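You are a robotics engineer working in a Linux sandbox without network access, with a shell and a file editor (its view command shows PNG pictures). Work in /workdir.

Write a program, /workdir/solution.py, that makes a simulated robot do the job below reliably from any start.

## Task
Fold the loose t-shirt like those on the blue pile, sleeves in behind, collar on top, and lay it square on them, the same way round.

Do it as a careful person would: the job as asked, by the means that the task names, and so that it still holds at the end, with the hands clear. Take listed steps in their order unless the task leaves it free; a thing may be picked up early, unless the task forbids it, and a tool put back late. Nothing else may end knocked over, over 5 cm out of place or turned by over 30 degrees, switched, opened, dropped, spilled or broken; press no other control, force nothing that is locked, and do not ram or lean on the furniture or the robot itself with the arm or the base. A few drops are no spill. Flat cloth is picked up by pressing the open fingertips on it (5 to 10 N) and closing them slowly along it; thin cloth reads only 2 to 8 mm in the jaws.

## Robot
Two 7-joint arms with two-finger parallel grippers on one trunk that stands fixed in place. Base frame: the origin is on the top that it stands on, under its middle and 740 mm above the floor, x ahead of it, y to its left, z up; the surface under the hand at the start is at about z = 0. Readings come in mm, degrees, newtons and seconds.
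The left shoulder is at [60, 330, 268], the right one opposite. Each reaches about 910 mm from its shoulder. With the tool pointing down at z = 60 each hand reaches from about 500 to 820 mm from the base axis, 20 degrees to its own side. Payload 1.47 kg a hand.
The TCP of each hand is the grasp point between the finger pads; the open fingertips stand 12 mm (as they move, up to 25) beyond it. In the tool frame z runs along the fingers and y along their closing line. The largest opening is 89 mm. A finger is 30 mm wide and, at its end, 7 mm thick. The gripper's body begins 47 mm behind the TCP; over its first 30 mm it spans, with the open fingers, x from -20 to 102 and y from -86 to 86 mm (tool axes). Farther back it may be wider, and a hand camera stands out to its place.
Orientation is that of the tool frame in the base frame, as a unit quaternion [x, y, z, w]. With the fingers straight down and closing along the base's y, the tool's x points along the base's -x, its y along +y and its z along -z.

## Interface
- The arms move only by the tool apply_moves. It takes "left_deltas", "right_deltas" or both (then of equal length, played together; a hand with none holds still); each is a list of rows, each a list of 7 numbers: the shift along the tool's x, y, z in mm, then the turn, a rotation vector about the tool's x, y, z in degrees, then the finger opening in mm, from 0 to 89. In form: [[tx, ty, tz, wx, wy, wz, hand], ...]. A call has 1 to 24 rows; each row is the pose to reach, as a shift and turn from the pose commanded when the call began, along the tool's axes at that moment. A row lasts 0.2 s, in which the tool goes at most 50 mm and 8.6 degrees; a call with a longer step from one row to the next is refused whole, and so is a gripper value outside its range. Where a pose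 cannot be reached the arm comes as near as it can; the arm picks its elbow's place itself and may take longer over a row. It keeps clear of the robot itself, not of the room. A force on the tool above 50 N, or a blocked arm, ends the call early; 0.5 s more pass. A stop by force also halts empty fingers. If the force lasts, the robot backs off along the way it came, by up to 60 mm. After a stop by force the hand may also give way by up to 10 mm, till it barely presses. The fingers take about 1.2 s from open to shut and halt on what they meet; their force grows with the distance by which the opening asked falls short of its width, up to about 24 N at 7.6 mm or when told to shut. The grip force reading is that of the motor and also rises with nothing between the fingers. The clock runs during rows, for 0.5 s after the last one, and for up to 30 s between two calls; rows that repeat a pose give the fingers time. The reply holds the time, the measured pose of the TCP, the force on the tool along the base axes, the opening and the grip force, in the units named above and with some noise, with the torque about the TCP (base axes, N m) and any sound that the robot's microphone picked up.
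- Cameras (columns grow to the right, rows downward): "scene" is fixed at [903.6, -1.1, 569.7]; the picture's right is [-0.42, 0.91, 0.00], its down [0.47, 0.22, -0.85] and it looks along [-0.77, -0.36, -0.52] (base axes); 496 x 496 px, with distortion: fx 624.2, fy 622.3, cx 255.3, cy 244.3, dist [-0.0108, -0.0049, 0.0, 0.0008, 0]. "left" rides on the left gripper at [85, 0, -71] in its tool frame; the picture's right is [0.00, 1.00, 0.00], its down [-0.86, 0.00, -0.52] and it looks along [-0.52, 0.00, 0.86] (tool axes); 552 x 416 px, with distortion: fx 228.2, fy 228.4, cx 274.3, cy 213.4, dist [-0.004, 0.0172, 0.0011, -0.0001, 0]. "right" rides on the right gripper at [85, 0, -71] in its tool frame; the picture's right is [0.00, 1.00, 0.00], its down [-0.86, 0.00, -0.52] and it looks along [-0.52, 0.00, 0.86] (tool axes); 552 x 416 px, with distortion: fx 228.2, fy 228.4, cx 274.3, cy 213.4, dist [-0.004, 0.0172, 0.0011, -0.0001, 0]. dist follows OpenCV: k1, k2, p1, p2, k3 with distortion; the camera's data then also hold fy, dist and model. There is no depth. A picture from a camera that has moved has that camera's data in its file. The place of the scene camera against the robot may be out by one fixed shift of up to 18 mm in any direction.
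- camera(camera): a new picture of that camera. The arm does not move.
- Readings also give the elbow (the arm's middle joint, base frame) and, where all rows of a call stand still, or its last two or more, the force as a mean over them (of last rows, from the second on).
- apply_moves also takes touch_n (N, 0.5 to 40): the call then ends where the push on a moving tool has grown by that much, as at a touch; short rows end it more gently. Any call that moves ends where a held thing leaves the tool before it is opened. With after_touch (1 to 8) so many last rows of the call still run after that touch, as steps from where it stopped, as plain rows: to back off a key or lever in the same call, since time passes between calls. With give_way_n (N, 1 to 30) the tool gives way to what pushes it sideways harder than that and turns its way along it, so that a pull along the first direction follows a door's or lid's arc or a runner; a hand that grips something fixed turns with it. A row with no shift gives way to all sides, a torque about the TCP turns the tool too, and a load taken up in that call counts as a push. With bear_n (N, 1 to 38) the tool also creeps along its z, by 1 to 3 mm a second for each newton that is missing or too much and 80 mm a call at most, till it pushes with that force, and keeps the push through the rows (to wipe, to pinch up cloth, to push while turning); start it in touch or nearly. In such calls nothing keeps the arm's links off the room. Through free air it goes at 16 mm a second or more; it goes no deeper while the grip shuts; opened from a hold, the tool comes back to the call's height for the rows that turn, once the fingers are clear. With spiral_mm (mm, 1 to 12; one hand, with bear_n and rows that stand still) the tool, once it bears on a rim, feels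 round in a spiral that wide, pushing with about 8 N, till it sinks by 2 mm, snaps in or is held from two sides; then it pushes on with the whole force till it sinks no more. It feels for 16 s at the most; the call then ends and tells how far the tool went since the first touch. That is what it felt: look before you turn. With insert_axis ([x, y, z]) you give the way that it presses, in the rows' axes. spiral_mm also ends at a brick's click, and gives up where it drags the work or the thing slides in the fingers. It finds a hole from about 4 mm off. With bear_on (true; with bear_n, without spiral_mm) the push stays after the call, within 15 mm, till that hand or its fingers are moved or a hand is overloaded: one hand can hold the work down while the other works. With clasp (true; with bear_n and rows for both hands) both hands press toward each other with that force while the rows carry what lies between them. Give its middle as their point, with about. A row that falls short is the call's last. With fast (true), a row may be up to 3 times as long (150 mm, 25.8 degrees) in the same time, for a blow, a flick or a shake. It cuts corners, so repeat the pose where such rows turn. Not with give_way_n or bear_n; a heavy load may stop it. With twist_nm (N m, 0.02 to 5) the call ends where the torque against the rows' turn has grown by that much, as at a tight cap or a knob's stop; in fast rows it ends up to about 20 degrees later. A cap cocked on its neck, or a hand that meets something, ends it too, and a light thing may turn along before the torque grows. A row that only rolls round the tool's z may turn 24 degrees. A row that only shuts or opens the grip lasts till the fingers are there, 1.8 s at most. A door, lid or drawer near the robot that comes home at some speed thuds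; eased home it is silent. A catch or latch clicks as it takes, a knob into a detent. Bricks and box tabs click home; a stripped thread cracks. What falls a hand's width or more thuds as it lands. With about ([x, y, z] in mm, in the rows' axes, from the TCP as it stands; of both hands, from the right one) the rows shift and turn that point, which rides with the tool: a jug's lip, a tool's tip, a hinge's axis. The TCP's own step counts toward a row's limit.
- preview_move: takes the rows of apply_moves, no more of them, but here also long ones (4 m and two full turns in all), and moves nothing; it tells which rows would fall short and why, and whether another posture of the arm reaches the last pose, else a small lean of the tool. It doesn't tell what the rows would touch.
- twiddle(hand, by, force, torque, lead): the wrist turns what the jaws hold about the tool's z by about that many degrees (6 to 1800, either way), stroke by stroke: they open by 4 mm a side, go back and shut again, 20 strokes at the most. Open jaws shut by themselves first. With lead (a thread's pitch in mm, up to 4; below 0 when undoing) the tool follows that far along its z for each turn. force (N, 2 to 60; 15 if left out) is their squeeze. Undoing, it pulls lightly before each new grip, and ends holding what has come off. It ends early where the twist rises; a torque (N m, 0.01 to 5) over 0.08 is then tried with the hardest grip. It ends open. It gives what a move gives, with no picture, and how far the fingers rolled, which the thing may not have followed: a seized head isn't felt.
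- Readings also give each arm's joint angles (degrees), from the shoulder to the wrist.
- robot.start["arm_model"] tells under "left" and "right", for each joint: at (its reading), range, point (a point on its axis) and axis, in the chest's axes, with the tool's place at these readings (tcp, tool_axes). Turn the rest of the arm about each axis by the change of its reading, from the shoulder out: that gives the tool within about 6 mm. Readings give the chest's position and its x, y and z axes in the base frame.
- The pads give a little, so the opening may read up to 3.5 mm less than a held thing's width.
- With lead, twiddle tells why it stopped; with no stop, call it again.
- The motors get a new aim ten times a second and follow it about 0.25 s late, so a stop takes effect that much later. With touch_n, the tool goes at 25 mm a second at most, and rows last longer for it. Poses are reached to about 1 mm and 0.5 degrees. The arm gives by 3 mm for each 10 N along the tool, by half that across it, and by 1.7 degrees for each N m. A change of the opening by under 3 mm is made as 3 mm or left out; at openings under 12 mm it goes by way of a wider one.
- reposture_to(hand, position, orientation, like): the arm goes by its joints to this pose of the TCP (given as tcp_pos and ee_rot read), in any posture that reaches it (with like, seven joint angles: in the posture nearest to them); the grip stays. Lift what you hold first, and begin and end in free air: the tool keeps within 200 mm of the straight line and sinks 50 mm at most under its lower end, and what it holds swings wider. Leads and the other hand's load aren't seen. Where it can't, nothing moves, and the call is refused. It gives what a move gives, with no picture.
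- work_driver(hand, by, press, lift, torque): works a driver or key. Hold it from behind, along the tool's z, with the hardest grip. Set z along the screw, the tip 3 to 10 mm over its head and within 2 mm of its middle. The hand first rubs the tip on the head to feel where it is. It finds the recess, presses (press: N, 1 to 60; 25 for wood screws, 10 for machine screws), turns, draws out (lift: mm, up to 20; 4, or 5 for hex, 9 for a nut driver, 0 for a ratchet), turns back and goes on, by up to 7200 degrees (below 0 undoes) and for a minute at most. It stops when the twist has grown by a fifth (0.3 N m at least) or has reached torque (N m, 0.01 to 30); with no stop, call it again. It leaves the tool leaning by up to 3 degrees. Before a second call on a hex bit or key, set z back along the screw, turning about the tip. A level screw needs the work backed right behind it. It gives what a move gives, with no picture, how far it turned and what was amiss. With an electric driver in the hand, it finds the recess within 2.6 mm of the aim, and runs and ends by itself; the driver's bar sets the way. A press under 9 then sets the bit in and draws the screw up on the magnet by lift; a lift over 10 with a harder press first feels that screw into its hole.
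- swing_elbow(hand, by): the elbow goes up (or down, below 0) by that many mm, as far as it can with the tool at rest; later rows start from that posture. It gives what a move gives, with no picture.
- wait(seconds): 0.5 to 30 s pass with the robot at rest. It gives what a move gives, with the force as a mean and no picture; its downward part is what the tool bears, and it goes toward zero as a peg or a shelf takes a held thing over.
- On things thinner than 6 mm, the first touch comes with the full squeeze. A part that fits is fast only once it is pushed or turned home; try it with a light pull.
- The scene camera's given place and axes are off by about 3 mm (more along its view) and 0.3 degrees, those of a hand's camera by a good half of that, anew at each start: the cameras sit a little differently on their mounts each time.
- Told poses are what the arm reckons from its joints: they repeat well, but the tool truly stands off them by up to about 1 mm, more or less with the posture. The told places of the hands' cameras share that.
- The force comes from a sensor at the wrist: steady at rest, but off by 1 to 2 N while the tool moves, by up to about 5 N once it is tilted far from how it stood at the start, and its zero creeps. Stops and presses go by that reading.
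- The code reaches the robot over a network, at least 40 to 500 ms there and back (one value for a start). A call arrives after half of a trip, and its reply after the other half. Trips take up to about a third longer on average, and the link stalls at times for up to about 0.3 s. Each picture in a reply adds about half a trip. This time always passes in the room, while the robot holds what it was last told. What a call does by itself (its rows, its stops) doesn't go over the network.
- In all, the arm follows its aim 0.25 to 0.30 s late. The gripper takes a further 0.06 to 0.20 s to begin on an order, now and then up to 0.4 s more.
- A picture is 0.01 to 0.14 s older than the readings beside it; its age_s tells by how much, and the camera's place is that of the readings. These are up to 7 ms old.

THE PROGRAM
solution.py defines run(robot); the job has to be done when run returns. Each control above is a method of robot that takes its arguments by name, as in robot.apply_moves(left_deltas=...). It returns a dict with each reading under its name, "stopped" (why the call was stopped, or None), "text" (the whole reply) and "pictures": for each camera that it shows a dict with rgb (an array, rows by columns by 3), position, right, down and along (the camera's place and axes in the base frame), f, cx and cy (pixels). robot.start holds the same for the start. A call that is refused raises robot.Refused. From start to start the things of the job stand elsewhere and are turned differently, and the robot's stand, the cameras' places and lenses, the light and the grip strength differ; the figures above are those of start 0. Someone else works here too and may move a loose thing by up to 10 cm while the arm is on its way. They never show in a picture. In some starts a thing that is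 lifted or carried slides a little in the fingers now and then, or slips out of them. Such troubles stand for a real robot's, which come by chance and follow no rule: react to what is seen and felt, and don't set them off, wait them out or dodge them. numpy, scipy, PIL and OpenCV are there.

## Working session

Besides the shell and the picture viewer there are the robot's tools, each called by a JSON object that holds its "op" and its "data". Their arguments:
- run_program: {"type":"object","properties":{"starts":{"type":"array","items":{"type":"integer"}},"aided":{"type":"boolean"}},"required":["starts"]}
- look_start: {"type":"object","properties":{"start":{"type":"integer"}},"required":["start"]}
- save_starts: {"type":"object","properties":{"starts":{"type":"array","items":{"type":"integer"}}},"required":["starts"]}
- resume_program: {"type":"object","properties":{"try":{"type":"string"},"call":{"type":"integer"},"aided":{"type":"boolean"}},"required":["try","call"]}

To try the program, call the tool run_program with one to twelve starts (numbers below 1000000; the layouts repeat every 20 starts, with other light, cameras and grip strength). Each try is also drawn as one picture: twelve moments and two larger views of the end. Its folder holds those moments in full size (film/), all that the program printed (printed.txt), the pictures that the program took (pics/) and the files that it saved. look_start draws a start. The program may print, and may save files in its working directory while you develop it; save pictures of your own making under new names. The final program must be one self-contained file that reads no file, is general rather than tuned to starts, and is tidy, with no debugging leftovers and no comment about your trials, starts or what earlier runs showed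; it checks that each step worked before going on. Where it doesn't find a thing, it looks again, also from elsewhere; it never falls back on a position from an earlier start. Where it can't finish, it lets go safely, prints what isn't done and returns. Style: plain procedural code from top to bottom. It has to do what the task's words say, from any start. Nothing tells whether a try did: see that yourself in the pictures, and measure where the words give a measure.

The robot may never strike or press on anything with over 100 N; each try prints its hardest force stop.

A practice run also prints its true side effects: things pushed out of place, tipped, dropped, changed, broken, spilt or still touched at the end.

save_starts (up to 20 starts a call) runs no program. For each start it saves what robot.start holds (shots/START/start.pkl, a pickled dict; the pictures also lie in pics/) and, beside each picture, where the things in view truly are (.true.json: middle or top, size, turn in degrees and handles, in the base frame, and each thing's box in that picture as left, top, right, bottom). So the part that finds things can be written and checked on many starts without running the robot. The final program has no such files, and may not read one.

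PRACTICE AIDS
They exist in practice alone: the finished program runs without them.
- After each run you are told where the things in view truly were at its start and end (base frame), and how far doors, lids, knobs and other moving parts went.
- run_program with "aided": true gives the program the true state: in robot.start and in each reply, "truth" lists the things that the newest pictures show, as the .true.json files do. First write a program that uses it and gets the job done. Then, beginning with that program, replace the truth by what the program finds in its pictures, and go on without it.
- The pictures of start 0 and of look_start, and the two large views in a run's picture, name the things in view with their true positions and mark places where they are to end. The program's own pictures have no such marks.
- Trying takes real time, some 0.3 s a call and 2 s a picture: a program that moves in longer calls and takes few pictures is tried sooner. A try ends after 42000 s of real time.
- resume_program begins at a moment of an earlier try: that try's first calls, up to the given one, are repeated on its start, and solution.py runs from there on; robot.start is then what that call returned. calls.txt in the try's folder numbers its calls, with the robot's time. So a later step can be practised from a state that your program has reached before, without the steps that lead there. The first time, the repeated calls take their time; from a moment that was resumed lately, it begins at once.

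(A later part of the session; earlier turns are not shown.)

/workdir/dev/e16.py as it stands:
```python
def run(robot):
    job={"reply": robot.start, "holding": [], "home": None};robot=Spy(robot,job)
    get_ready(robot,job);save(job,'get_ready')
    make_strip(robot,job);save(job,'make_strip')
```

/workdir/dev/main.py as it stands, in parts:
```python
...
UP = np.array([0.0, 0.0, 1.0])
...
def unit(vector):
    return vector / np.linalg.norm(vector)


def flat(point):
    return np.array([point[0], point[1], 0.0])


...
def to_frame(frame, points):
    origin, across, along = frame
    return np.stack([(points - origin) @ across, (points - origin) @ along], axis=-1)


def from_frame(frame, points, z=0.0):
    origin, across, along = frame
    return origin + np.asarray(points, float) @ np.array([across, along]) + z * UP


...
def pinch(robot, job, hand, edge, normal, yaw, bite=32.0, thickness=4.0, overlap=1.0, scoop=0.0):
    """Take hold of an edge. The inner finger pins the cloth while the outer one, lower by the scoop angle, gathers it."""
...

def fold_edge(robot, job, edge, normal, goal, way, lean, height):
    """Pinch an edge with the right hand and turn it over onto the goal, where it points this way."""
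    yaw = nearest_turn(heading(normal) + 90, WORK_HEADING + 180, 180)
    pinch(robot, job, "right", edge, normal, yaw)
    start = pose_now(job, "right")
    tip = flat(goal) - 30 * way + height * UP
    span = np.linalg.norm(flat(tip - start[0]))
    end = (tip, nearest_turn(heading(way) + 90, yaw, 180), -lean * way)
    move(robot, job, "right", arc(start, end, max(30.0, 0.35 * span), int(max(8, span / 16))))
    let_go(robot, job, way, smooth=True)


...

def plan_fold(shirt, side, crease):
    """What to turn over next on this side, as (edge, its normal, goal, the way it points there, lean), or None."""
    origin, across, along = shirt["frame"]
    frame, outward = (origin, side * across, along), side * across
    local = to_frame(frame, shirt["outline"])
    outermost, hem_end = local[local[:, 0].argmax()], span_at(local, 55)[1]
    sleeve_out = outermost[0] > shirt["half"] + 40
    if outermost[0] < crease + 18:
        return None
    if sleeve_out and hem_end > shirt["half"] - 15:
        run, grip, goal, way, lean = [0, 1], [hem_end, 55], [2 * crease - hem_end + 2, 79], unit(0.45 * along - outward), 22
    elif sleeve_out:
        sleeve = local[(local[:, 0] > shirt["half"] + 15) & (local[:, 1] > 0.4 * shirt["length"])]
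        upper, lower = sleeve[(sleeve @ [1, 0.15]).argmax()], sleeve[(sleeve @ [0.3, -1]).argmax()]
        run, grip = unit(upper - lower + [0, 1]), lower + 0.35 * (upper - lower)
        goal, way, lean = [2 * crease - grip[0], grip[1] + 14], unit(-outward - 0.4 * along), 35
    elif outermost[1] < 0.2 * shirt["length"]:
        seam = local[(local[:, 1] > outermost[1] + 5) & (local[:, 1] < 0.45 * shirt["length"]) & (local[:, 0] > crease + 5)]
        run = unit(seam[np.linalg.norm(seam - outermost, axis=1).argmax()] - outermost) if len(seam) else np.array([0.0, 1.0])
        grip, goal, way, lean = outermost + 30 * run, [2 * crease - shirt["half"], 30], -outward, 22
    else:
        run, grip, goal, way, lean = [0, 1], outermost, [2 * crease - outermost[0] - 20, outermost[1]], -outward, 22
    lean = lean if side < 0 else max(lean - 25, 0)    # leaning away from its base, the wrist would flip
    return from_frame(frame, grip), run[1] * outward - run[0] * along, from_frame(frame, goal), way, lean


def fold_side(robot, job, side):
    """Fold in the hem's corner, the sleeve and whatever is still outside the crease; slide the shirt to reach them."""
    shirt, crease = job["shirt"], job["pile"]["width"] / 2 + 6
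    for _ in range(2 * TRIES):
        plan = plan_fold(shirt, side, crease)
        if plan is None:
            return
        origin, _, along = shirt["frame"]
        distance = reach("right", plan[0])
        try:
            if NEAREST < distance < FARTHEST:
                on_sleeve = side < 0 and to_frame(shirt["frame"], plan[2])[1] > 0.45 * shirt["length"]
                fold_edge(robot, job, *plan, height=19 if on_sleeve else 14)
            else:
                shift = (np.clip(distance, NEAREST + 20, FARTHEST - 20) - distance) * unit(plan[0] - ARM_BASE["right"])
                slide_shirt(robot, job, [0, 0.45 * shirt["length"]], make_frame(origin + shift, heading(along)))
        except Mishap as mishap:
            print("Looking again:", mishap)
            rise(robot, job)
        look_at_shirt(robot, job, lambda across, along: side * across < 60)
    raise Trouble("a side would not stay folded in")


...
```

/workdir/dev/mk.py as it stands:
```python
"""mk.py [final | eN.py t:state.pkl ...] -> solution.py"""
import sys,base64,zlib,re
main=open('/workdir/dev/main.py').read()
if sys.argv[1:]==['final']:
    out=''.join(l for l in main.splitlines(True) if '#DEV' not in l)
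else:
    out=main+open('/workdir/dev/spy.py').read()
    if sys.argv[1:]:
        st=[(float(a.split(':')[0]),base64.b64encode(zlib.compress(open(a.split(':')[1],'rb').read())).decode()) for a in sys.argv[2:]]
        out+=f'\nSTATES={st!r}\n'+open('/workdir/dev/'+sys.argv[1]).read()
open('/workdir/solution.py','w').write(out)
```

View /workdir/dev/v1.png

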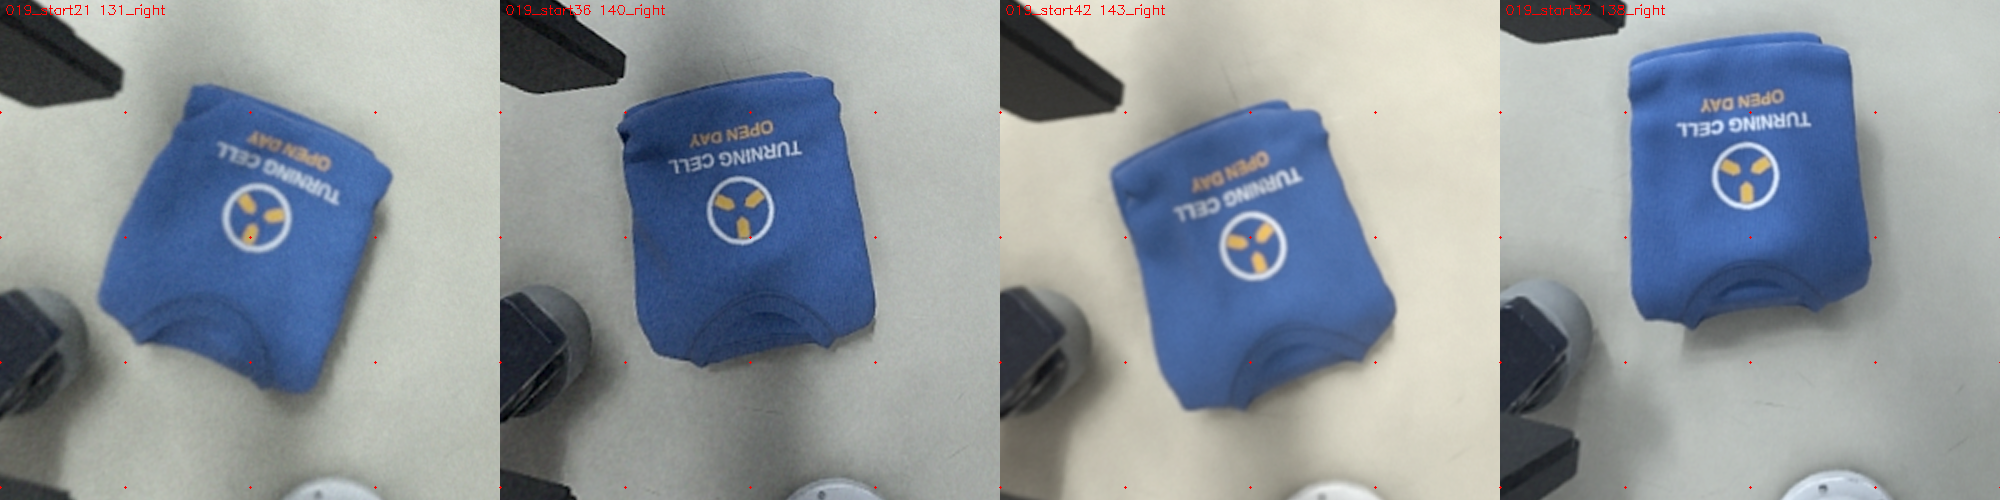

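View /workdir/dev/v.png

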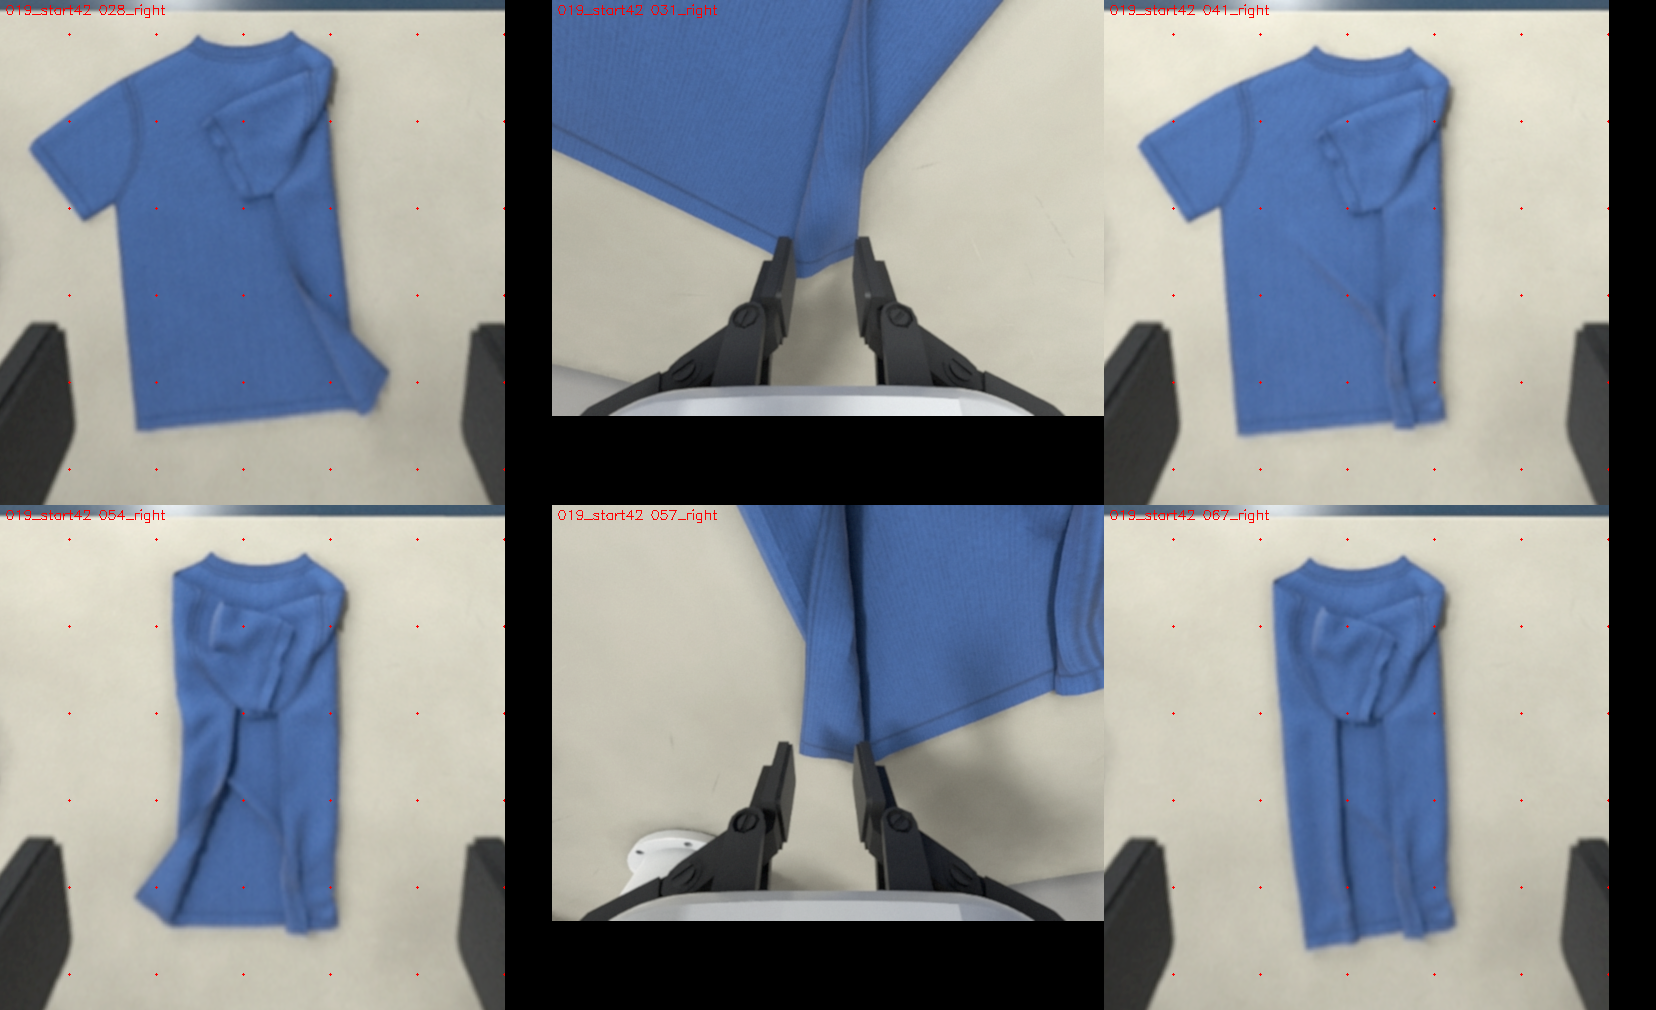

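```bash
cd /workdir/dev; cp main.py main_022.py; python3 - <<'E'
s=open('main.py').read()
def rep(a,b):
    global s
    assert s.count(a)==1,(s.count(a),a)
    s=s.replace(a,b)
a=s.index('def plan_fold(');b=s.index('def fold_side(')
s=s[:a]+'''def plan_fold(shirt, side, crease):
    """What to turn over next on this side, as (edge, its normal, bite, goal, the way it points there, lean), or None."""
    origin, across, along = shirt["frame"]
    frame, outward = (origin, side * across, along), side * across
    local = to_frame(frame, shirt["outline"])
    grip = local[local[:, 0].argmax()]
    if grip[0] < crease + 16:
        return None
    if grip[0] > shirt["half"] + 40:
        sleeve = local[(local[:, 0] > shirt["half"] + 15) & (local[:, 1] > 0.4 * shirt["length"])]
        upper, lower = sleeve[(sleeve @ [1, 0.15]).argmax()], sleeve[(sleeve @ [0.3, -1]).argmax()]
        grip, normal = lower + 0.35 * (upper - lower), [upper[1] - lower[1] + 1, lower[0] - upper[0]]
        bite, goal, way, lean = 32, [2 * crease - grip[0], grip[1] + 14], [-1, -0.4], 35
    elif grip[0] > crease + 28 and grip[1] < 0.3 * shirt["length"]:
        grip = local[(local @ [1, -0.25]).argmax()]
        normal = grip - local[np.linalg.norm(local - grip, axis=1) < 28].mean(axis=0)
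        bite, goal, way, lean = 22, [2 * crease - shirt["half"], 6], [-1, -1], 22
    else:
        normal, bite, goal, way, lean = [1, 0], 32, [2 * crease - grip[0] - 12, grip[1]], [-1, 0], 22
    normal, way = (unit(from_frame(frame, vector) - origin) for vector in (normal, way))
    lean = lean if side < 0 else max(lean - 25, 0)    # leaning away from its base, the wrist would flip
    return from_frame(frame, grip), normal, bite, from_frame(frame, goal), way, lean


'''+s[b:]
rep('frame, outward = (origin, side * across, along), side * across','frame = origin, side * across, along')
rep('"""Fold in the hem\'s corner, the sleeve and whatever is still outside the crease; slide the shirt to reach them."""','"""Fold in the sleeve, then the hem\'s corner and whatever else is outside the crease; slide the shirt to reach them."""')
rep('to_frame(shirt["frame"], plan[2])[1]','to_frame(shirt["frame"], plan[0])[1]')
rep('def fold_edge(robot, job, edge, normal, goal, way, lean, height):','def fold_edge(robot, job, edge, normal, bite, goal, way, lean, height):')
rep('pinch(robot, job, "right", edge, normal, yaw)','pinch(robot, job, "right", edge, normal, yaw, bite)')
rep('tip = flat(goal) - 30 * way + height * UP','tip = flat(goal) - (bite - 2) * way + height * UP')
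open('main.py','w').write(s)
E
python3 mk.py e16.py
```

```text
(no output)
```

{"op": "run_program", "data": {"starts": [21,25,36,42,39,32], "aided": true}}

```text
start 21: the program ran to its end; ended at 153 s after 62 calls; force stops 0; side effects: none; picture: runs/023_start21/film.png
truly, at the start (base frame, mm): blue t-shirt middle [471.0, -428.0, 2.0], its own corners (two of the hem, then the upper outer ends) [[373.0, -696.0, 2.0], [185.0, -421.0, 2.0], [423.0, -155.0, 3.0], [707.0, -571.0, 3.0]], the middle of its top edge [638.0, -313.0, 2.0], 100% lying open; folded blue t-shirt middle [211.0, -67.0, 31.0], turned 113.0 degrees; folded blue t-shirt middle [202.0, -66.0, 10.0], turned 110.0 degrees
truly, at the end (base frame, mm): blue t-shirt middle [516.0, -447.0, 7.0], its own corners (two of the hem, then the upper outer ends) [[428.0, -654.0, 12.0], [320.0, -556.0, 16.0], [640.0, -392.0, 15.0], [573.0, -332.0, 7.0]], the middle of its top edge [676.0, -334.0, 2.0], 53% lying open
=-0.5 w=88.4 gf=0.1 q=[-34, 10, 17, 132, -5, 37, -48] eb=-157  
 39 take_posture  t=90.6 r (668,49,170.0) Fz=-0.8 w=88.4 gf=0.0 q=[-32, 0, 18, 123, 0, 57, -48] eb=-163  
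 40 take_posture  t=92.5 r (652,142,395.4) Fz=-0.5 w=88.4 gf=0.0 q=[-28, 0, 19, 88, 10, 85, -54] eb=-161  
## o=(644,-182) hd=37.3 fit=2.6 v=-7..440 top=31.0 15:-117/91 65:-135/90 115:-96/81 165:-92/84 215:-90/85 265:-90/86 315:-92/86 365:-101/86 415:-79/84
 43 pinch         t=98.2 r (519,-112,50.8) Fz=-0.3 w=21.4 gf=0.1 q=[-35, -26, 10, 170, 7, 37, -72] eb=-198  
  edge offset 0.5 bare 0
 45 pinch         t=101.2 r (520,-112,9.1) Fz=-0.6 w=21.4 gf=0.1 q=[-35, -16, 10, 172, 7, 24, -72] eb=-188  
 46 pinch         t=103.1 r (520,-113,2.8) Fz=1.3 w=21.4 gf=0.2 q=[-35, -14, 9, 172, 7, 21, -72] eb=-186 stopped in row 4 (right hand): the force on the tool changed by as muc 
 47 pinch         t=105.6 r (529,-114,1.9) Fz=6.5 w=2.3 gf=28.1 q=[-36, -12, 10, 171, 5, 20, -72] eb=-184  
 48 fold_edge     t=108.3 r (605,-157,11.4) Fz=0.2 w=2.3 gf=28.1 q=[-44, 8, -5, 143, 24, 46, -60] eb=-194  
 49 let_go        t=112.2 r (629,-189,71.2) Fz=-0.6 w=30.4 gf=0.1 q=[-40, -9, -4, 151, -1, 38, -36] eb=-194  
 50 take_posture  t=113.8 r (635,-106,169.1) Fz=-0.4 w=88.8 gf=0.0 q=[-34, -17, 3, 140, 1, 57, -24] eb=-194  
 51 take_posture  t=117.0 r (655,140,395.1) Fz=-0.3 w=88.8 gf=0.0 q=[-19, 0, 10, 88, 10, 85, -54] eb=-159  
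## o=(645,-183) hd=37.5 fit=0.6 v=-7..440 top=31.0 15:-97/92 65:-97/90 115:-95/81 165:-93/83 215:-91/86 265:-90/85 315:-92/86 365:-100/87 415:-80/84
SAVED strip call 53 t 117.0
 54 press         t=124.6 r (735,-46,45.1) Fz=-0.4 w=43.9 gf=0.1 q=[-26, 16, -2, 125, 1, 39, 25] eb=-148  
 55 press         t=131.3 r (769,188,33.2) Fz=-0.5 w=43.9 gf=0.0 q=[-8, 40, 1, 88, 0, 51, 45] eb=-53  
 56 press         t=137.2 r (601,208,7.2) Fz=-0.4 w=43.9 gf=0.1 q=[2, 26, 4, 118, -3, 36, 61] eb=-62  
 57 press         t=143.0 r (577,-59,45.8) Fz=-0.9 w=43.9 gf=0.0 q=[-14, -10, -8, 157, -2, 32, 33] eb=-196  
 58 press         t=145.5 r (573,-93,46.8) Fz=-0.6 w=43.9 gf=0.0 q=[-17, -13, -11, 160, -5, 33, 29] eb=-207  
 59 take_posture  t=147.3 r (594,-34,170.3) Fz=-0.9 w=88.4 gf=0.1 q=[-13, -20, -5, 143, -2, 58, 36] eb=-223  
 60 take_posture  t=150.6 r (656,140,394.8) Fz=-0.6 w=88.4 gf=0.1 q=[-13, 0, 4, 88, 10, 85, -54] eb=-160  
## o=(651,-179) hd=37.0 fit=1.2 v=-1..437 top=30.0 15:-95/89 65:-95/90 115:-94/82 165:-93/83 215:-92/84 265:-91/85 315:-93/87 365:-102/90 415:-82/89
SAVED make_strip call 62 t 150.6

start 25: the program ran to its end; ended at 140 s after 73 calls; force stops 0; side effects: none; picture: runs/023_start25/film.png
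truly, at the start (base frame, mm): blue t-shirt middle [449.0, -402.0, 2.0], its own corners (two of the hem, then the upper outer ends) [[387.0, -680.0, 2.0], [165.0, -432.0, 2.0], [366.0, -137.0, 3.0], [703.0, -513.0, 3.0]], the middle of its top edge [600.0, -266.0, 2.0], 100% lying open; folded blue t-shirt middle [208.0, -56.0, 31.0], turned 141.0 degrees; folded blue t-shirt middle [196.0, -63.0, 10.0], turned 138.0 degrees
truly, at the end (base frame, mm): blue t-shirt middle [510.0, -429.0, 6.0], its own corners (two of the hem, then the upper outer ends) [[373.0, -596.0, 16.0], [325.0, -532.0, 15.0], [634.0, -385.0, 15.0], [556.0, -311.0, 11.0]], the middle of its top edge [654.0, -294.0, 2.0], 53% lying open
=90.0 r (663,29,52.2) Fz=0.1 w=88.8 gf=0.1 q=[-29, 10, 14, 133, -4, 38, -54] eb=-151  
 50 take_posture  t=91.2 r (663,60,170.0) Fz=-0.4 w=88.8 gf=0.1 q=[-27, 0, 15, 122, -1, 58, -54] eb=-162  
 51 take_posture  t=92.7 r (659,153,394.9) Fz=0.8 w=88.8 gf=0.1 q=[-24, 2, 16, 85, 9, 85, -53] eb=-154  
## o=(661,-174) hd=44.6 fit=1.8 v=2..441 top=30.0 15:-80/69 65:-157/78 115:-119/84 165:-91/86 215:-86/87 265:-88/87 315:-91/88 365:-94/88 415:-93/86
 54 pinch         t=96.0 r (514,-110,49.8) Fz=0.6 w=22.0 gf=0.1 q=[-30, -28, 5, 172, 4, 36, -84] eb=-210  
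  edge offset 4.5 bare 0
 56 pinch         t=97.1 r (511,-110,8.5) Fz=0.3 w=22.0 gf=0.0 q=[-30, -16, 5, 173, 3, 24, -84] eb=-196  
 57 pinch         t=98.3 r (512,-110,3.0) Fz=1.3 w=22.0 gf=0.0 q=[-30, -15, 5, 173, 3, 22, -84] eb=-193 stopped in row 3 (right hand): the force on the tool changed by as muc 
 58 pinch         t=100.3 r (521,-108,1.8) Fz=5.9 w=2.0 gf=27.8 q=[-30, -13, 4, 172, 3, 21, -84] eb=-190  
 59 fold_edge     t=104.0 r (623,-155,11.1) Fz=0.0 w=2.0 gf=27.9 q=[-39, 12, -9, 138, 22, 50, -64] eb=-187  
 60 let_go        t=107.4 r (651,-183,70.5) Fz=0.1 w=30.0 gf=0.0 q=[-34, -5, -10, 147, -2, 38, -42] eb=-194  
 61 take_posture  t=108.6 r (653,-99,170.7) Fz=0.0 w=88.8 gf=0.1 q=[-28, -13, -3, 136, -1, 57, -30] eb=-199  
 62 take_posture  t=110.5 r (662,152,394.9) Fz=0.5 w=88.8 gf=0.0 q=[-14, 3, 6, 85, 9, 85, -53] eb=-153  
## o=(666,-176) hd=45.4 fit=1.4 v=1..441 top=30.0 15:-96/73 65:-97/80 115:-95/83 165:-92/84 215:-88/86 265:-89/87 315:-91/88 365:-94/89 415:-92/88
SAVED strip call 64 t 110.5
 65 press         t=116.6 r (737,8,42.0) Fz=0.1 w=43.6 gf=0.1 q=[-17, 20, -5, 120, 3, 40, 21] eb=-125  
 66 press         t=122.8 r (714,191,47.8) Fz=0.1 w=43.6 gf=0.2 q=[-2, 32, -2, 100, 2, 48, 40] eb=-57  
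 67 press         t=128.2 r (582,206,32.8) Fz=0.2 w=43.6 gf=0.0 q=[8, 20, 0, 121, 0, 39, 52] eb=-71  
 68 press         t=133.7 r (583,-96,7.1) Fz=0.3 w=43.6 gf=0.1 q=[-11, -3, -18, 159, -2, 23, 18] eb=-184  
 69 press         t=135.1 r (581,-96,47.5) Fz=0.3 w=43.6 gf=0.0 q=[-12, -12, -17, 159, -6, 33, 21] eb=-211  
 70 take_posture  t=136.4 r (601,-34,169.4) Fz=-0.1 w=88.8 gf=0.0 q=[-8, -19, -10, 142, -4, 57, 29] eb=-228  
 71 take_posture  t=139.6 r (666,149,395.0) Fz=0.3 w=88.8 gf=0.0 q=[-7, 3, -2, 84, 10, 86, -54] eb=-151  
## o=(666,-171) hd=44.4 fit=1.7 v=3..439 top=24.0 15:-98/75 65:-97/82 115:-96/87 165:-96/89 215:-94/90 265:-92/87 315:-94/89 365:-95/90 415:-95/89
SAVED make_strip call 73 t 139.6

start 36: the program ran to its end; ended at 146 s after 65 calls; force stops 0; side effects: none; picture: runs/023_start36/film.png
truly, at the start (base frame, mm): blue t-shirt middle [474.0, -410.0, 2.0], its own corners (two of the hem, then the upper outer ends) [[516.0, -692.0, 2.0], [220.0, -540.0, 2.0], [302.0, -192.0, 3.0], [751.0, -424.0, 3.0]], the middle of its top edge [567.0, -230.0, 2.0], 100% lying open; folded blue t-shirt middle [221.0, -50.0, 31.0], turned 147.0 degrees; folded blue t-shirt middle [212.0, -60.0, 10.0], turned 144.0 degrees
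truly, at the end (base frame, mm): blue t-shirt middle [485.0, -412.0, 6.0], its own corners (two of the hem, then the upper outer ends) [[403.0, -618.0, 14.0], [342.0, -571.0, 16.0], [590.0, -331.0, 15.0], [504.0, -290.0, 13.0]], the middle of its top edge [582.0, -241.0, 2.0], 54% lying open
11,76.2) Fz=0.3 w=29.4 gf=0.0 q=[-7, 12, 1, 124, 0, 43, -46] eb=-121  
 42 take_posture  t=89.5 r (657,118,169.7) Fz=0.5 w=88.3 gf=0.0 q=[-7, 6, 1, 116, 0, 58, -46] eb=-141  
 43 take_posture  t=91.2 r (674,140,395.5) Fz=0.6 w=88.3 gf=0.1 q=[-10, 3, 0, 84, 10, 86, -56] eb=-151  
## o=(697,-175) hd=62.0 fit=1.2 v=-0..444 top=28.0 15:-101/81 65:-150/84 115:-115/88 165:-90/90 215:-89/91 265:-90/88 315:-93/91 365:-95/93 415:-94/95
 46 pinch         t=95.6 r (542,-163,49.6) Fz=0.7 w=22.1 gf=0.1 q=[-27, -24, -15, 168, -10, 36, -103] eb=-226  
  edge offset 0.0 bare 0
 48 pinch         t=97.4 r (544,-163,9.6) Fz=0.8 w=22.1 gf=0.0 q=[-26, -13, -16, 169, -10, 24, -102] eb=-210  
 49 pinch         t=99.0 r (546,-162,3.1) Fz=1.8 w=22.1 gf=0.1 q=[-25, -11, -16, 169, -9, 21, -103] eb=-206 stopped in row 4 (right hand): the force on the tool changed by as muc 
 50 pinch         t=101.3 r (554,-158,2.0) Fz=5.8 w=1.9 gf=23.3 q=[-23, -9, -17, 168, -6, 21, -105] eb=-204  
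 51 fold_edge     t=105.3 r (654,-167,11.6) Fz=0.3 w=1.9 gf=23.0 q=[-26, 19, -21, 127, 19, 56, -78] eb=-163  
 52 let_go        t=109.1 r (690,-186,71.5) Fz=0.2 w=30.1 gf=0.1 q=[-20, 2, -25, 139, 1, 40, -62] eb=-185  
 53 take_posture  t=111.4 r (686,-106,169.3) Fz=0.7 w=88.3 gf=0.0 q=[-14, -8, -18, 131, -3, 57, -48] eb=-200  
 54 take_posture  t=113.4 r (673,140,395.2) Fz=0.5 w=88.3 gf=0.0 q=[-3, 3, -8, 84, 10, 86, -56] eb=-150  
## o=(698,-176) hd=62.1 fit=0.3 v=-1..444 top=26.0 15:-95/81 65:-96/85 115:-94/88 165:-91/90 215:-90/90 265:-91/88 315:-93/91 365:-95/93 415:-94/94
SAVED strip call 56 t 113.4
 57 press         t=120.4 r (721,24,2.9) Fz=12.9 w=44.5 gf=1.5 q=[-6, 24, -13, 123, 10, 34, 2] eb=-98  
 58 press         t=126.9 r (597,145,43.3) Fz=0.6 w=43.5 gf=0.0 q=[10, 14, -9, 129, 4, 38, 26] eb=-96  
 59 press         t=132.6 r (505,168,46.9) Fz=0.3 w=43.5 gf=0.0 q=[17, 7, -5, 138, 1, 36, 40] eb=-115  
 60 press         t=138.2 r (598,-123,2.2) Fz=15.1 w=44.8 gf=3.2 q=[0, 0, -33, 158, 0, 22, -6] eb=-182  
 61 press         t=139.7 r (592,-124,41.7) Fz=0.3 w=43.5 gf=0.0 q=[-3, -11, -32, 158, -12, 32, 4] eb=-220  
 62 take_posture  t=142.2 r (613,-59,169.3) Fz=0.4 w=88.3 gf=0.0 q=[0, -20, -22, 141, -9, 58, 12] eb=-244  
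 63 take_posture  t=144.6 r (675,140,394.9) Fz=0.2 w=88.3 gf=0.0 q=[-6, 4, -5, 84, 10, 86, -56] eb=-151  
## o=(699,-173) hd=60.4 fit=1.2 v=1..444 top=21.0 15:-96/84 65:-96/86 115:-96/90 165:-96/91 215:-95/91 265:-94/89 315:-94/91 365:-96/95 415:-95/96
SAVED make_strip call 65 t 144.6

start 42: the program ran to its end; ended at 115 s after 54 calls; force stops 0; side effects: none; picture: runs/023_start42/film.png
truly, at the start (base frame, mm): blue t-shirt middle [500.0, -374.0, 2.0], its own corners (two of the hem, then the upper outer ends) [[481.0, -659.0, 2.0], [224.0, -447.0, 2.0], [379.0, -125.0, 3.0], [768.0, -447.0, 3.0]], the middle of its top edge [630.0, -218.0, 2.0], 100% lying open; folded blue t-shirt middle [199.0, -75.0, 31.0], turned 157.0 degrees; folded blue t-shirt middle [188.0, -82.0, 10.0], turned 154.0 degrees
truly, at the end (base frame, mm): blue t-shirt middle [511.0, -371.0, 6.0], its own corners (two of the hem, then the upper outer ends) [[388.0, -566.0, 19.0], [339.0, -499.0, 10.0], [627.0, -307.0, 24.0], [552.0, -241.0, 7.0]], the middle of its top edge [641.0, -224.0, 2.0], 53% lying open
,153,76.0) Fz=-0.2 w=30.3 gf=0.1 q=[16, 18, -20, 117, 9, 46, -38] eb=-78  
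 31 take_posture  t=65.3 r (651,161,169.8) Fz=-0.1 w=88.7 gf=0.0 q=[17, 11, -20, 110, 4, 60, -34] eb=-108  
 32 take_posture  t=67.4 r (634,186,393.8) Fz=-0.2 w=88.7 gf=0.1 q=[-6, 3, 3, 85, 9, 85, -48] eb=-146  
## o=(641,-138) hd=50.4 fit=1.2 v=-3..440 top=38.0 15:-110/85 65:-138/85 115:-102/81 165:-91/80 215:-91/80 265:-91/81 315:-91/83 365:-90/84 415:-87/83
 35 pinch         t=71.6 r (502,-100,48.8) Fz=-0.3 w=22.1 gf=0.0 q=[-18, -30, -8, 173, -6, 37, -77] eb=-243  
  edge offset 2.5 bare 0
 37 pinch         t=72.9 r (499,-103,8.7) Fz=-0.3 w=22.1 gf=0.2 q=[-18, -19, -8, 175, -6, 24, -76] eb=-219  
 38 pinch         t=74.1 r (499,-102,2.7) Fz=1.9 w=22.1 gf=0.0 q=[-17, -17, -8, 175, -6, 22, -76] eb=-214 stopped in row 3 (right hand): the force on the tool changed by as muc 
 39 pinch         t=76.2 r (508,-100,1.8) Fz=7.6 w=2.0 gf=28.3 q=[-17, -15, -9, 173, -6, 21, -77] eb=-209  
 40 fold_edge     t=79.1 r (601,-122,11.6) Fz=0.0 w=2.0 gf=27.8 q=[-21, 10, -21, 141, 24, 49, -66] eb=-167  
 41 let_go        t=82.6 r (632,-148,72.4) Fz=-0.1 w=29.9 gf=0.0 q=[-18, -9, -20, 150, -5, 38, -39] eb=-206  
 42 take_posture  t=84.3 r (632,-65,170.2) Fz=0.2 w=88.7 gf=0.1 q=[-13, -16, -12, 138, -4, 57, -27] eb=-216  
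 43 take_posture  t=86.2 r (633,187,395.2) Fz=-0.1 w=88.7 gf=0.1 q=[0, 3, -3, 85, 9, 84, -48] eb=-146  
## o=(642,-138) hd=50.4 fit=0.2 v=-3..440 top=38.0 15:-94/85 65:-93/85 115:-94/81 165:-92/79 215:-92/80 265:-91/81 315:-91/83 365:-90/85 415:-86/83
SAVED strip call 45 t 86.2
 46 press         t=92.3 r (691,48,43.2) Fz=-0.2 w=43.5 gf=0.1 q=[-5, 16, -10, 126, 5, 39, 21] eb=-113  
 47 press         t=97.8 r (656,229,48.2) Fz=-0.5 w=43.5 gf=0.1 q=[8, 29, -6, 104, 4, 46, 40] eb=-44  
 48 press         t=103.2 r (525,234,33.1) Fz=-0.2 w=43.5 gf=0.1 q=[17, 19, -3, 123, 2, 38, 53] eb=-64  
 49 press         t=108.6 r (554,-66,8.6) Fz=-0.1 w=43.5 gf=0.1 q=[-1, -6, -21, 162, -5, 24, 22] eb=-191  
 50 press         t=110.0 r (552,-67,46.6) Fz=-0.2 w=43.5 gf=0.1 q=[-3, -16, -19, 162, -9, 33, 25] eb=-225  
 51 take_posture  t=112.2 r (573,-4,169.0) Fz=-0.3 w=88.7 gf=0.1 q=[0, -22, -12, 144, -6, 57, 31] eb=-241  
 52 take_posture  t=114.5 r (634,186,394.5) Fz=-0.1 w=88.7 gf=0.1 q=[-1, 3, -2, 84, 9, 85, -48] eb=-145  
## o=(644,-132) hd=49.2 fit=1.7 v=-1..438 top=27.0 15:-96/89 65:-96/88 115:-95/85 165:-94/81 215:-94/81 265:-92/82 315:-92/85 365:-95/86 415:-87/85
SAVED make_strip call 54 t 114.5

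start 39: the program ran to its end; ended at 146 s after 73 calls; force stops 0; side effects: none; picture: runs/023_start39/film.png
truly, at the start (base frame, mm): blue t-shirt middle [449.0, -438.0, 2.0], its own corners (two of the hem, then the upper outer ends) [[360.0, -710.0, 2.0], [163.0, -441.0, 2.0], [391.0, -167.0, 3.0], [690.0, -574.0, 3.0]], the middle of its top edge [612.0, -318.0, 2.0], 100% lying open; folded blue t-shirt middle [181.0, -130.0, 31.0], turned 130.0 degrees; folded blue t-shirt middle [164.0, -127.0, 10.0], turned 128.0 degrees
truly, at the end (base frame, mm): blue t-shirt middle [513.0, -471.0, 6.0], its own corners (two of the hem, then the upper outer ends) [[377.0, -640.0, 9.0], [318.0, -569.0, 15.0], [636.0, -435.0, 18.0], [567.0, -351.0, 9.0]], the middle of its top edge [670.0, -353.0, 2.0], 53% lying open
0) Fz=0.1 w=88.8 gf=0.1 q=[-35, 11, 15, 131, -4, 38, -53] eb=-159  
 50 take_posture  t=97.3 r (683,29,169.5) Fz=-0.4 w=88.8 gf=0.0 q=[-33, 1, 16, 122, 0, 58, -53] eb=-165  
 51 take_posture  t=99.0 r (671,124,395.4) Fz=-0.1 w=88.8 gf=0.1 q=[-29, 1, 18, 86, 10, 86, -56] eb=-160  
## o=(667,-201) hd=39.4 fit=2.2 v=2..440 top=31.0 15:-81/72 65:-158/76 115:-126/78 165:-92/81 215:-90/83 265:-90/83 315:-95/84 365:-100/84 415:-93/82
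 54 pinch         t=102.5 r (526,-126,47.7) Fz=-0.2 w=21.6 gf=0.0 q=[-35, -25, 6, 170, 5, 35, -89] eb=-200  
  edge offset 0.5 bare 0
 56 pinch         t=103.6 r (526,-126,9.4) Fz=-0.2 w=21.6 gf=0.1 q=[-36, -15, 6, 172, 3, 24, -88] eb=-189  
 57 pinch         t=105.0 r (527,-126,2.4) Fz=1.2 w=21.6 gf=0.1 q=[-36, -13, 6, 171, 3, 21, -87] eb=-187 stopped in row 4 (right hand): the force on the tool changed by as muc 
 58 pinch         t=107.0 r (536,-124,1.4) Fz=9.5 w=2.1 gf=28.1 q=[-35, -11, 5, 170, 4, 21, -89] eb=-186  
 59 fold_edge     t=110.8 r (628,-178,10.9) Fz=-0.3 w=2.1 gf=27.8 q=[-44, 12, -7, 137, 22, 49, -63] eb=-196  
 60 let_go        t=114.2 r (654,-209,71.5) Fz=-0.6 w=30.0 gf=0.0 q=[-39, -5, -9, 146, -1, 38, -41] eb=-196  
 61 take_posture  t=115.4 r (659,-126,169.1) Fz=-0.4 w=88.8 gf=0.0 q=[-33, -13, -2, 137, -1, 56, -28] eb=-196  
 62 take_posture  t=117.2 r (674,124,395.2) Fz=-0.3 w=88.8 gf=0.1 q=[-18, 2, 7, 86, 10, 86, -57] eb=-158  
## o=(671,-203) hd=40.2 fit=1.4 v=2..440 top=31.0 15:-97/76 65:-98/77 115:-95/78 165:-93/80 215:-90/81 265:-91/82 315:-95/84 365:-99/85 415:-97/83
SAVED strip call 64 t 117.2
 65 press         t=123.1 r (753,-28,43.7) Fz=-0.1 w=44.1 gf=0.0 q=[-22, 20, -5, 120, 2, 41, 22] eb=-136  
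 66 press         t=128.5 r (777,170,48.2) Fz=0.0 w=44.1 gf=0.2 q=[-9, 38, 0, 90, 0, 52, 41] eb=-61  
 67 press         t=133.9 r (617,186,2.2) Fz=9.7 w=44.3 gf=1.5 q=[2, 25, 1, 120, -1, 34, 53] eb=-65  
 68 press         t=139.3 r (590,-118,39.5) Fz=-0.4 w=42.0 gf=0.0 q=[-18, -9, -15, 158, -4, 31, 21] eb=-202  
 69 press         t=141.1 r (592,-116,46.9) Fz=0.0 w=42.0 gf=0.1 q=[-18, -10, -15, 157, -5, 33, 22] eb=-204  
 70 take_posture  t=142.5 r (614,-57,170.7) Fz=-0.6 w=88.8 gf=0.1 q=[-17, -18, -6, 141, -2, 57, 28] eb=-216  
 71 take_posture  t=145.0 r (677,122,394.3) Fz=-0.7 w=88.8 gf=0.1 q=[-14, 2, 2, 86, 10, 86, -57] eb=-158  
## o=(674,-199) hd=39.0 fit=1.2 v=3..438 top=29.0 15:-101/78 65:-98/79 115:-96/79 165:-93/80 215:-93/81 265:-93/81 315:-95/84 365:-99/86 415:-92/87
SAVED make_strip call 73 t 145.0

start 32: the program ran to its end; ended at 165 s after 83 calls; force stops 0; side effects: none; picture: runs/023_start32/film.png
truly, at the start (base frame, mm): blue t-shirt middle [469.0, -439.0, 2.0], its own corners (two of the hem, then the upper outer ends) [[390.0, -713.0, 2.0], [184.0, -452.0, 2.0], [402.0, -170.0, 3.0], [715.0, -566.0, 3.0]], the middle of its top edge [628.0, -313.0, 2.0], 100% lying open; folded blue t-shirt middle [244.0, -24.0, 31.0], turned 142.0 degrees; folded blue t-shirt middle [233.0, -33.0, 10.0], turned 140.0 degrees
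truly, at the end (base frame, mm): blue t-shirt middle [507.0, -465.0, 6.0], its own corners (two of the hem, then the upper outer ends) [[363.0, -624.0, 15.0], [314.0, -578.0, 17.0], [631.0, -423.0, 19.0], [563.0, -348.0, 9.0]], the middle of its top edge [655.0, -336.0, 2.0], 53% lying open
,51.2) Fz=-0.3 w=88.6 gf=0.1 q=[-37, 9, 17, 134, -4, 37, -55] eb=-162  
 60 take_posture  t=109.6 r (672,30,170.3) Fz=0.1 w=88.6 gf=0.1 q=[-35, -1, 18, 124, 1, 57, -55] eb=-166  
 61 take_posture  t=111.2 r (664,121,394.8) Fz=0.2 w=88.6 gf=0.0 q=[-30, 0, 19, 88, 10, 86, -56] eb=-163  
## o=(660,-205) hd=40.6 fit=2.6 v=-1..442 top=30.0 15:-88/81 65:-154/85 115:-113/91 165:-86/93 215:-82/93 265:-86/92 315:-90/90 365:-95/86 415:-94/90
 64 pinch         t=115.0 r (522,-132,48.3) Fz=0.0 w=22.0 gf=0.1 q=[-37, -27, 7, 171, 6, 36, -83] eb=-196  
  edge offset -1.5 bare 0
 66 pinch         t=116.3 r (523,-133,8.8) Fz=0.0 w=22.0 gf=0.0 q=[-38, -16, 7, 172, 6, 24, -82] eb=-188  
 67 pinch         t=117.7 r (525,-133,2.2) Fz=3.1 w=22.0 gf=0.1 q=[-38, -14, 8, 172, 4, 21, -81] eb=-187 stopped in row 3 (right hand): the force on the tool changed by as muc 
 68 pinch         t=124.2 r (534,-133,1.8) Fz=6.9 w=3.2 gf=4.0 q=[-38, -11, 7, 170, 4, 21, -82] eb=-185  
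 69 fold_edge     t=126.5 r (622,-182,11.4) Fz=-0.2 w=2.9 gf=3.9 q=[-46, 11, -6, 138, 21, 49, -64] eb=-199  
 70 let_go        t=130.0 r (648,-212,71.9) Fz=0.1 w=29.9 gf=0.0 q=[-41, -6, -7, 148, -2, 38, -42] eb=-195  
 71 take_posture  t=131.3 r (652,-129,169.7) Fz=0.1 w=88.6 gf=0.1 q=[-36, -15, 0, 138, -1, 56, -30] eb=-195  
 72 take_posture  t=134.0 r (667,119,394.9) Fz=0.0 w=88.6 gf=0.1 q=[-20, 0, 8, 88, 10, 86, -57] eb=-162  
## o=(665,-207) hd=41.4 fit=1.1 v=-1..443 top=30.0 15:-96/84 65:-95/86 115:-92/90 165:-88/91 215:-84/92 265:-87/90 315:-89/90 365:-95/86 415:-93/92
SAVED strip call 74 t 134.0
 75 press         t=140.4 r (756,-27,44.8) Fz=-0.2 w=43.6 gf=0.0 q=[-23, 20, -3, 119, 2, 41, 21] eb=-138  
 76 press         t=146.7 r (767,174,46.5) Fz=0.0 w=43.6 gf=0.1 q=[-9, 37, 1, 91, -1, 52, 41] eb=-63  
 77 press         t=152.2 r (609,184,2.5) Fz=8.7 w=44.3 gf=1.3 q=[1, 24, 3, 122, -2, 34, 54] eb=-69  
 78 press         t=157.7 r (586,-123,39.2) Fz=0.0 w=43.6 gf=0.0 q=[-19, -10, -14, 159, -5, 31, 20] eb=-204  
 79 press         t=159.4 r (587,-121,47.5) Fz=0.0 w=43.6 gf=0.1 q=[-19, -12, -14, 159, -6, 33, 20] eb=-207  
 80 take_posture  t=161.1 r (608,-61,170.0) Fz=-0.1 w=88.9 gf=0.1 q=[-18, -20, -6, 142, -2, 57, 27] eb=-219  
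 81 take_posture  t=163.8 r (670,118,395.3) Fz=-0.4 w=88.9 gf=0.0 q=[-12, 0, 0, 87, 10, 86, -57] eb=-161  
## o=(670,-202) hd=40.8 fit=1.4 v=-1..441 top=21.0 15:-97/86 65:-96/87 115:-94/91 165:-92/94 215:-92/93 265:-92/91 315:-92/92 365:-96/90 415:-97/89
SAVED make_strip call 83 t 163.8
```

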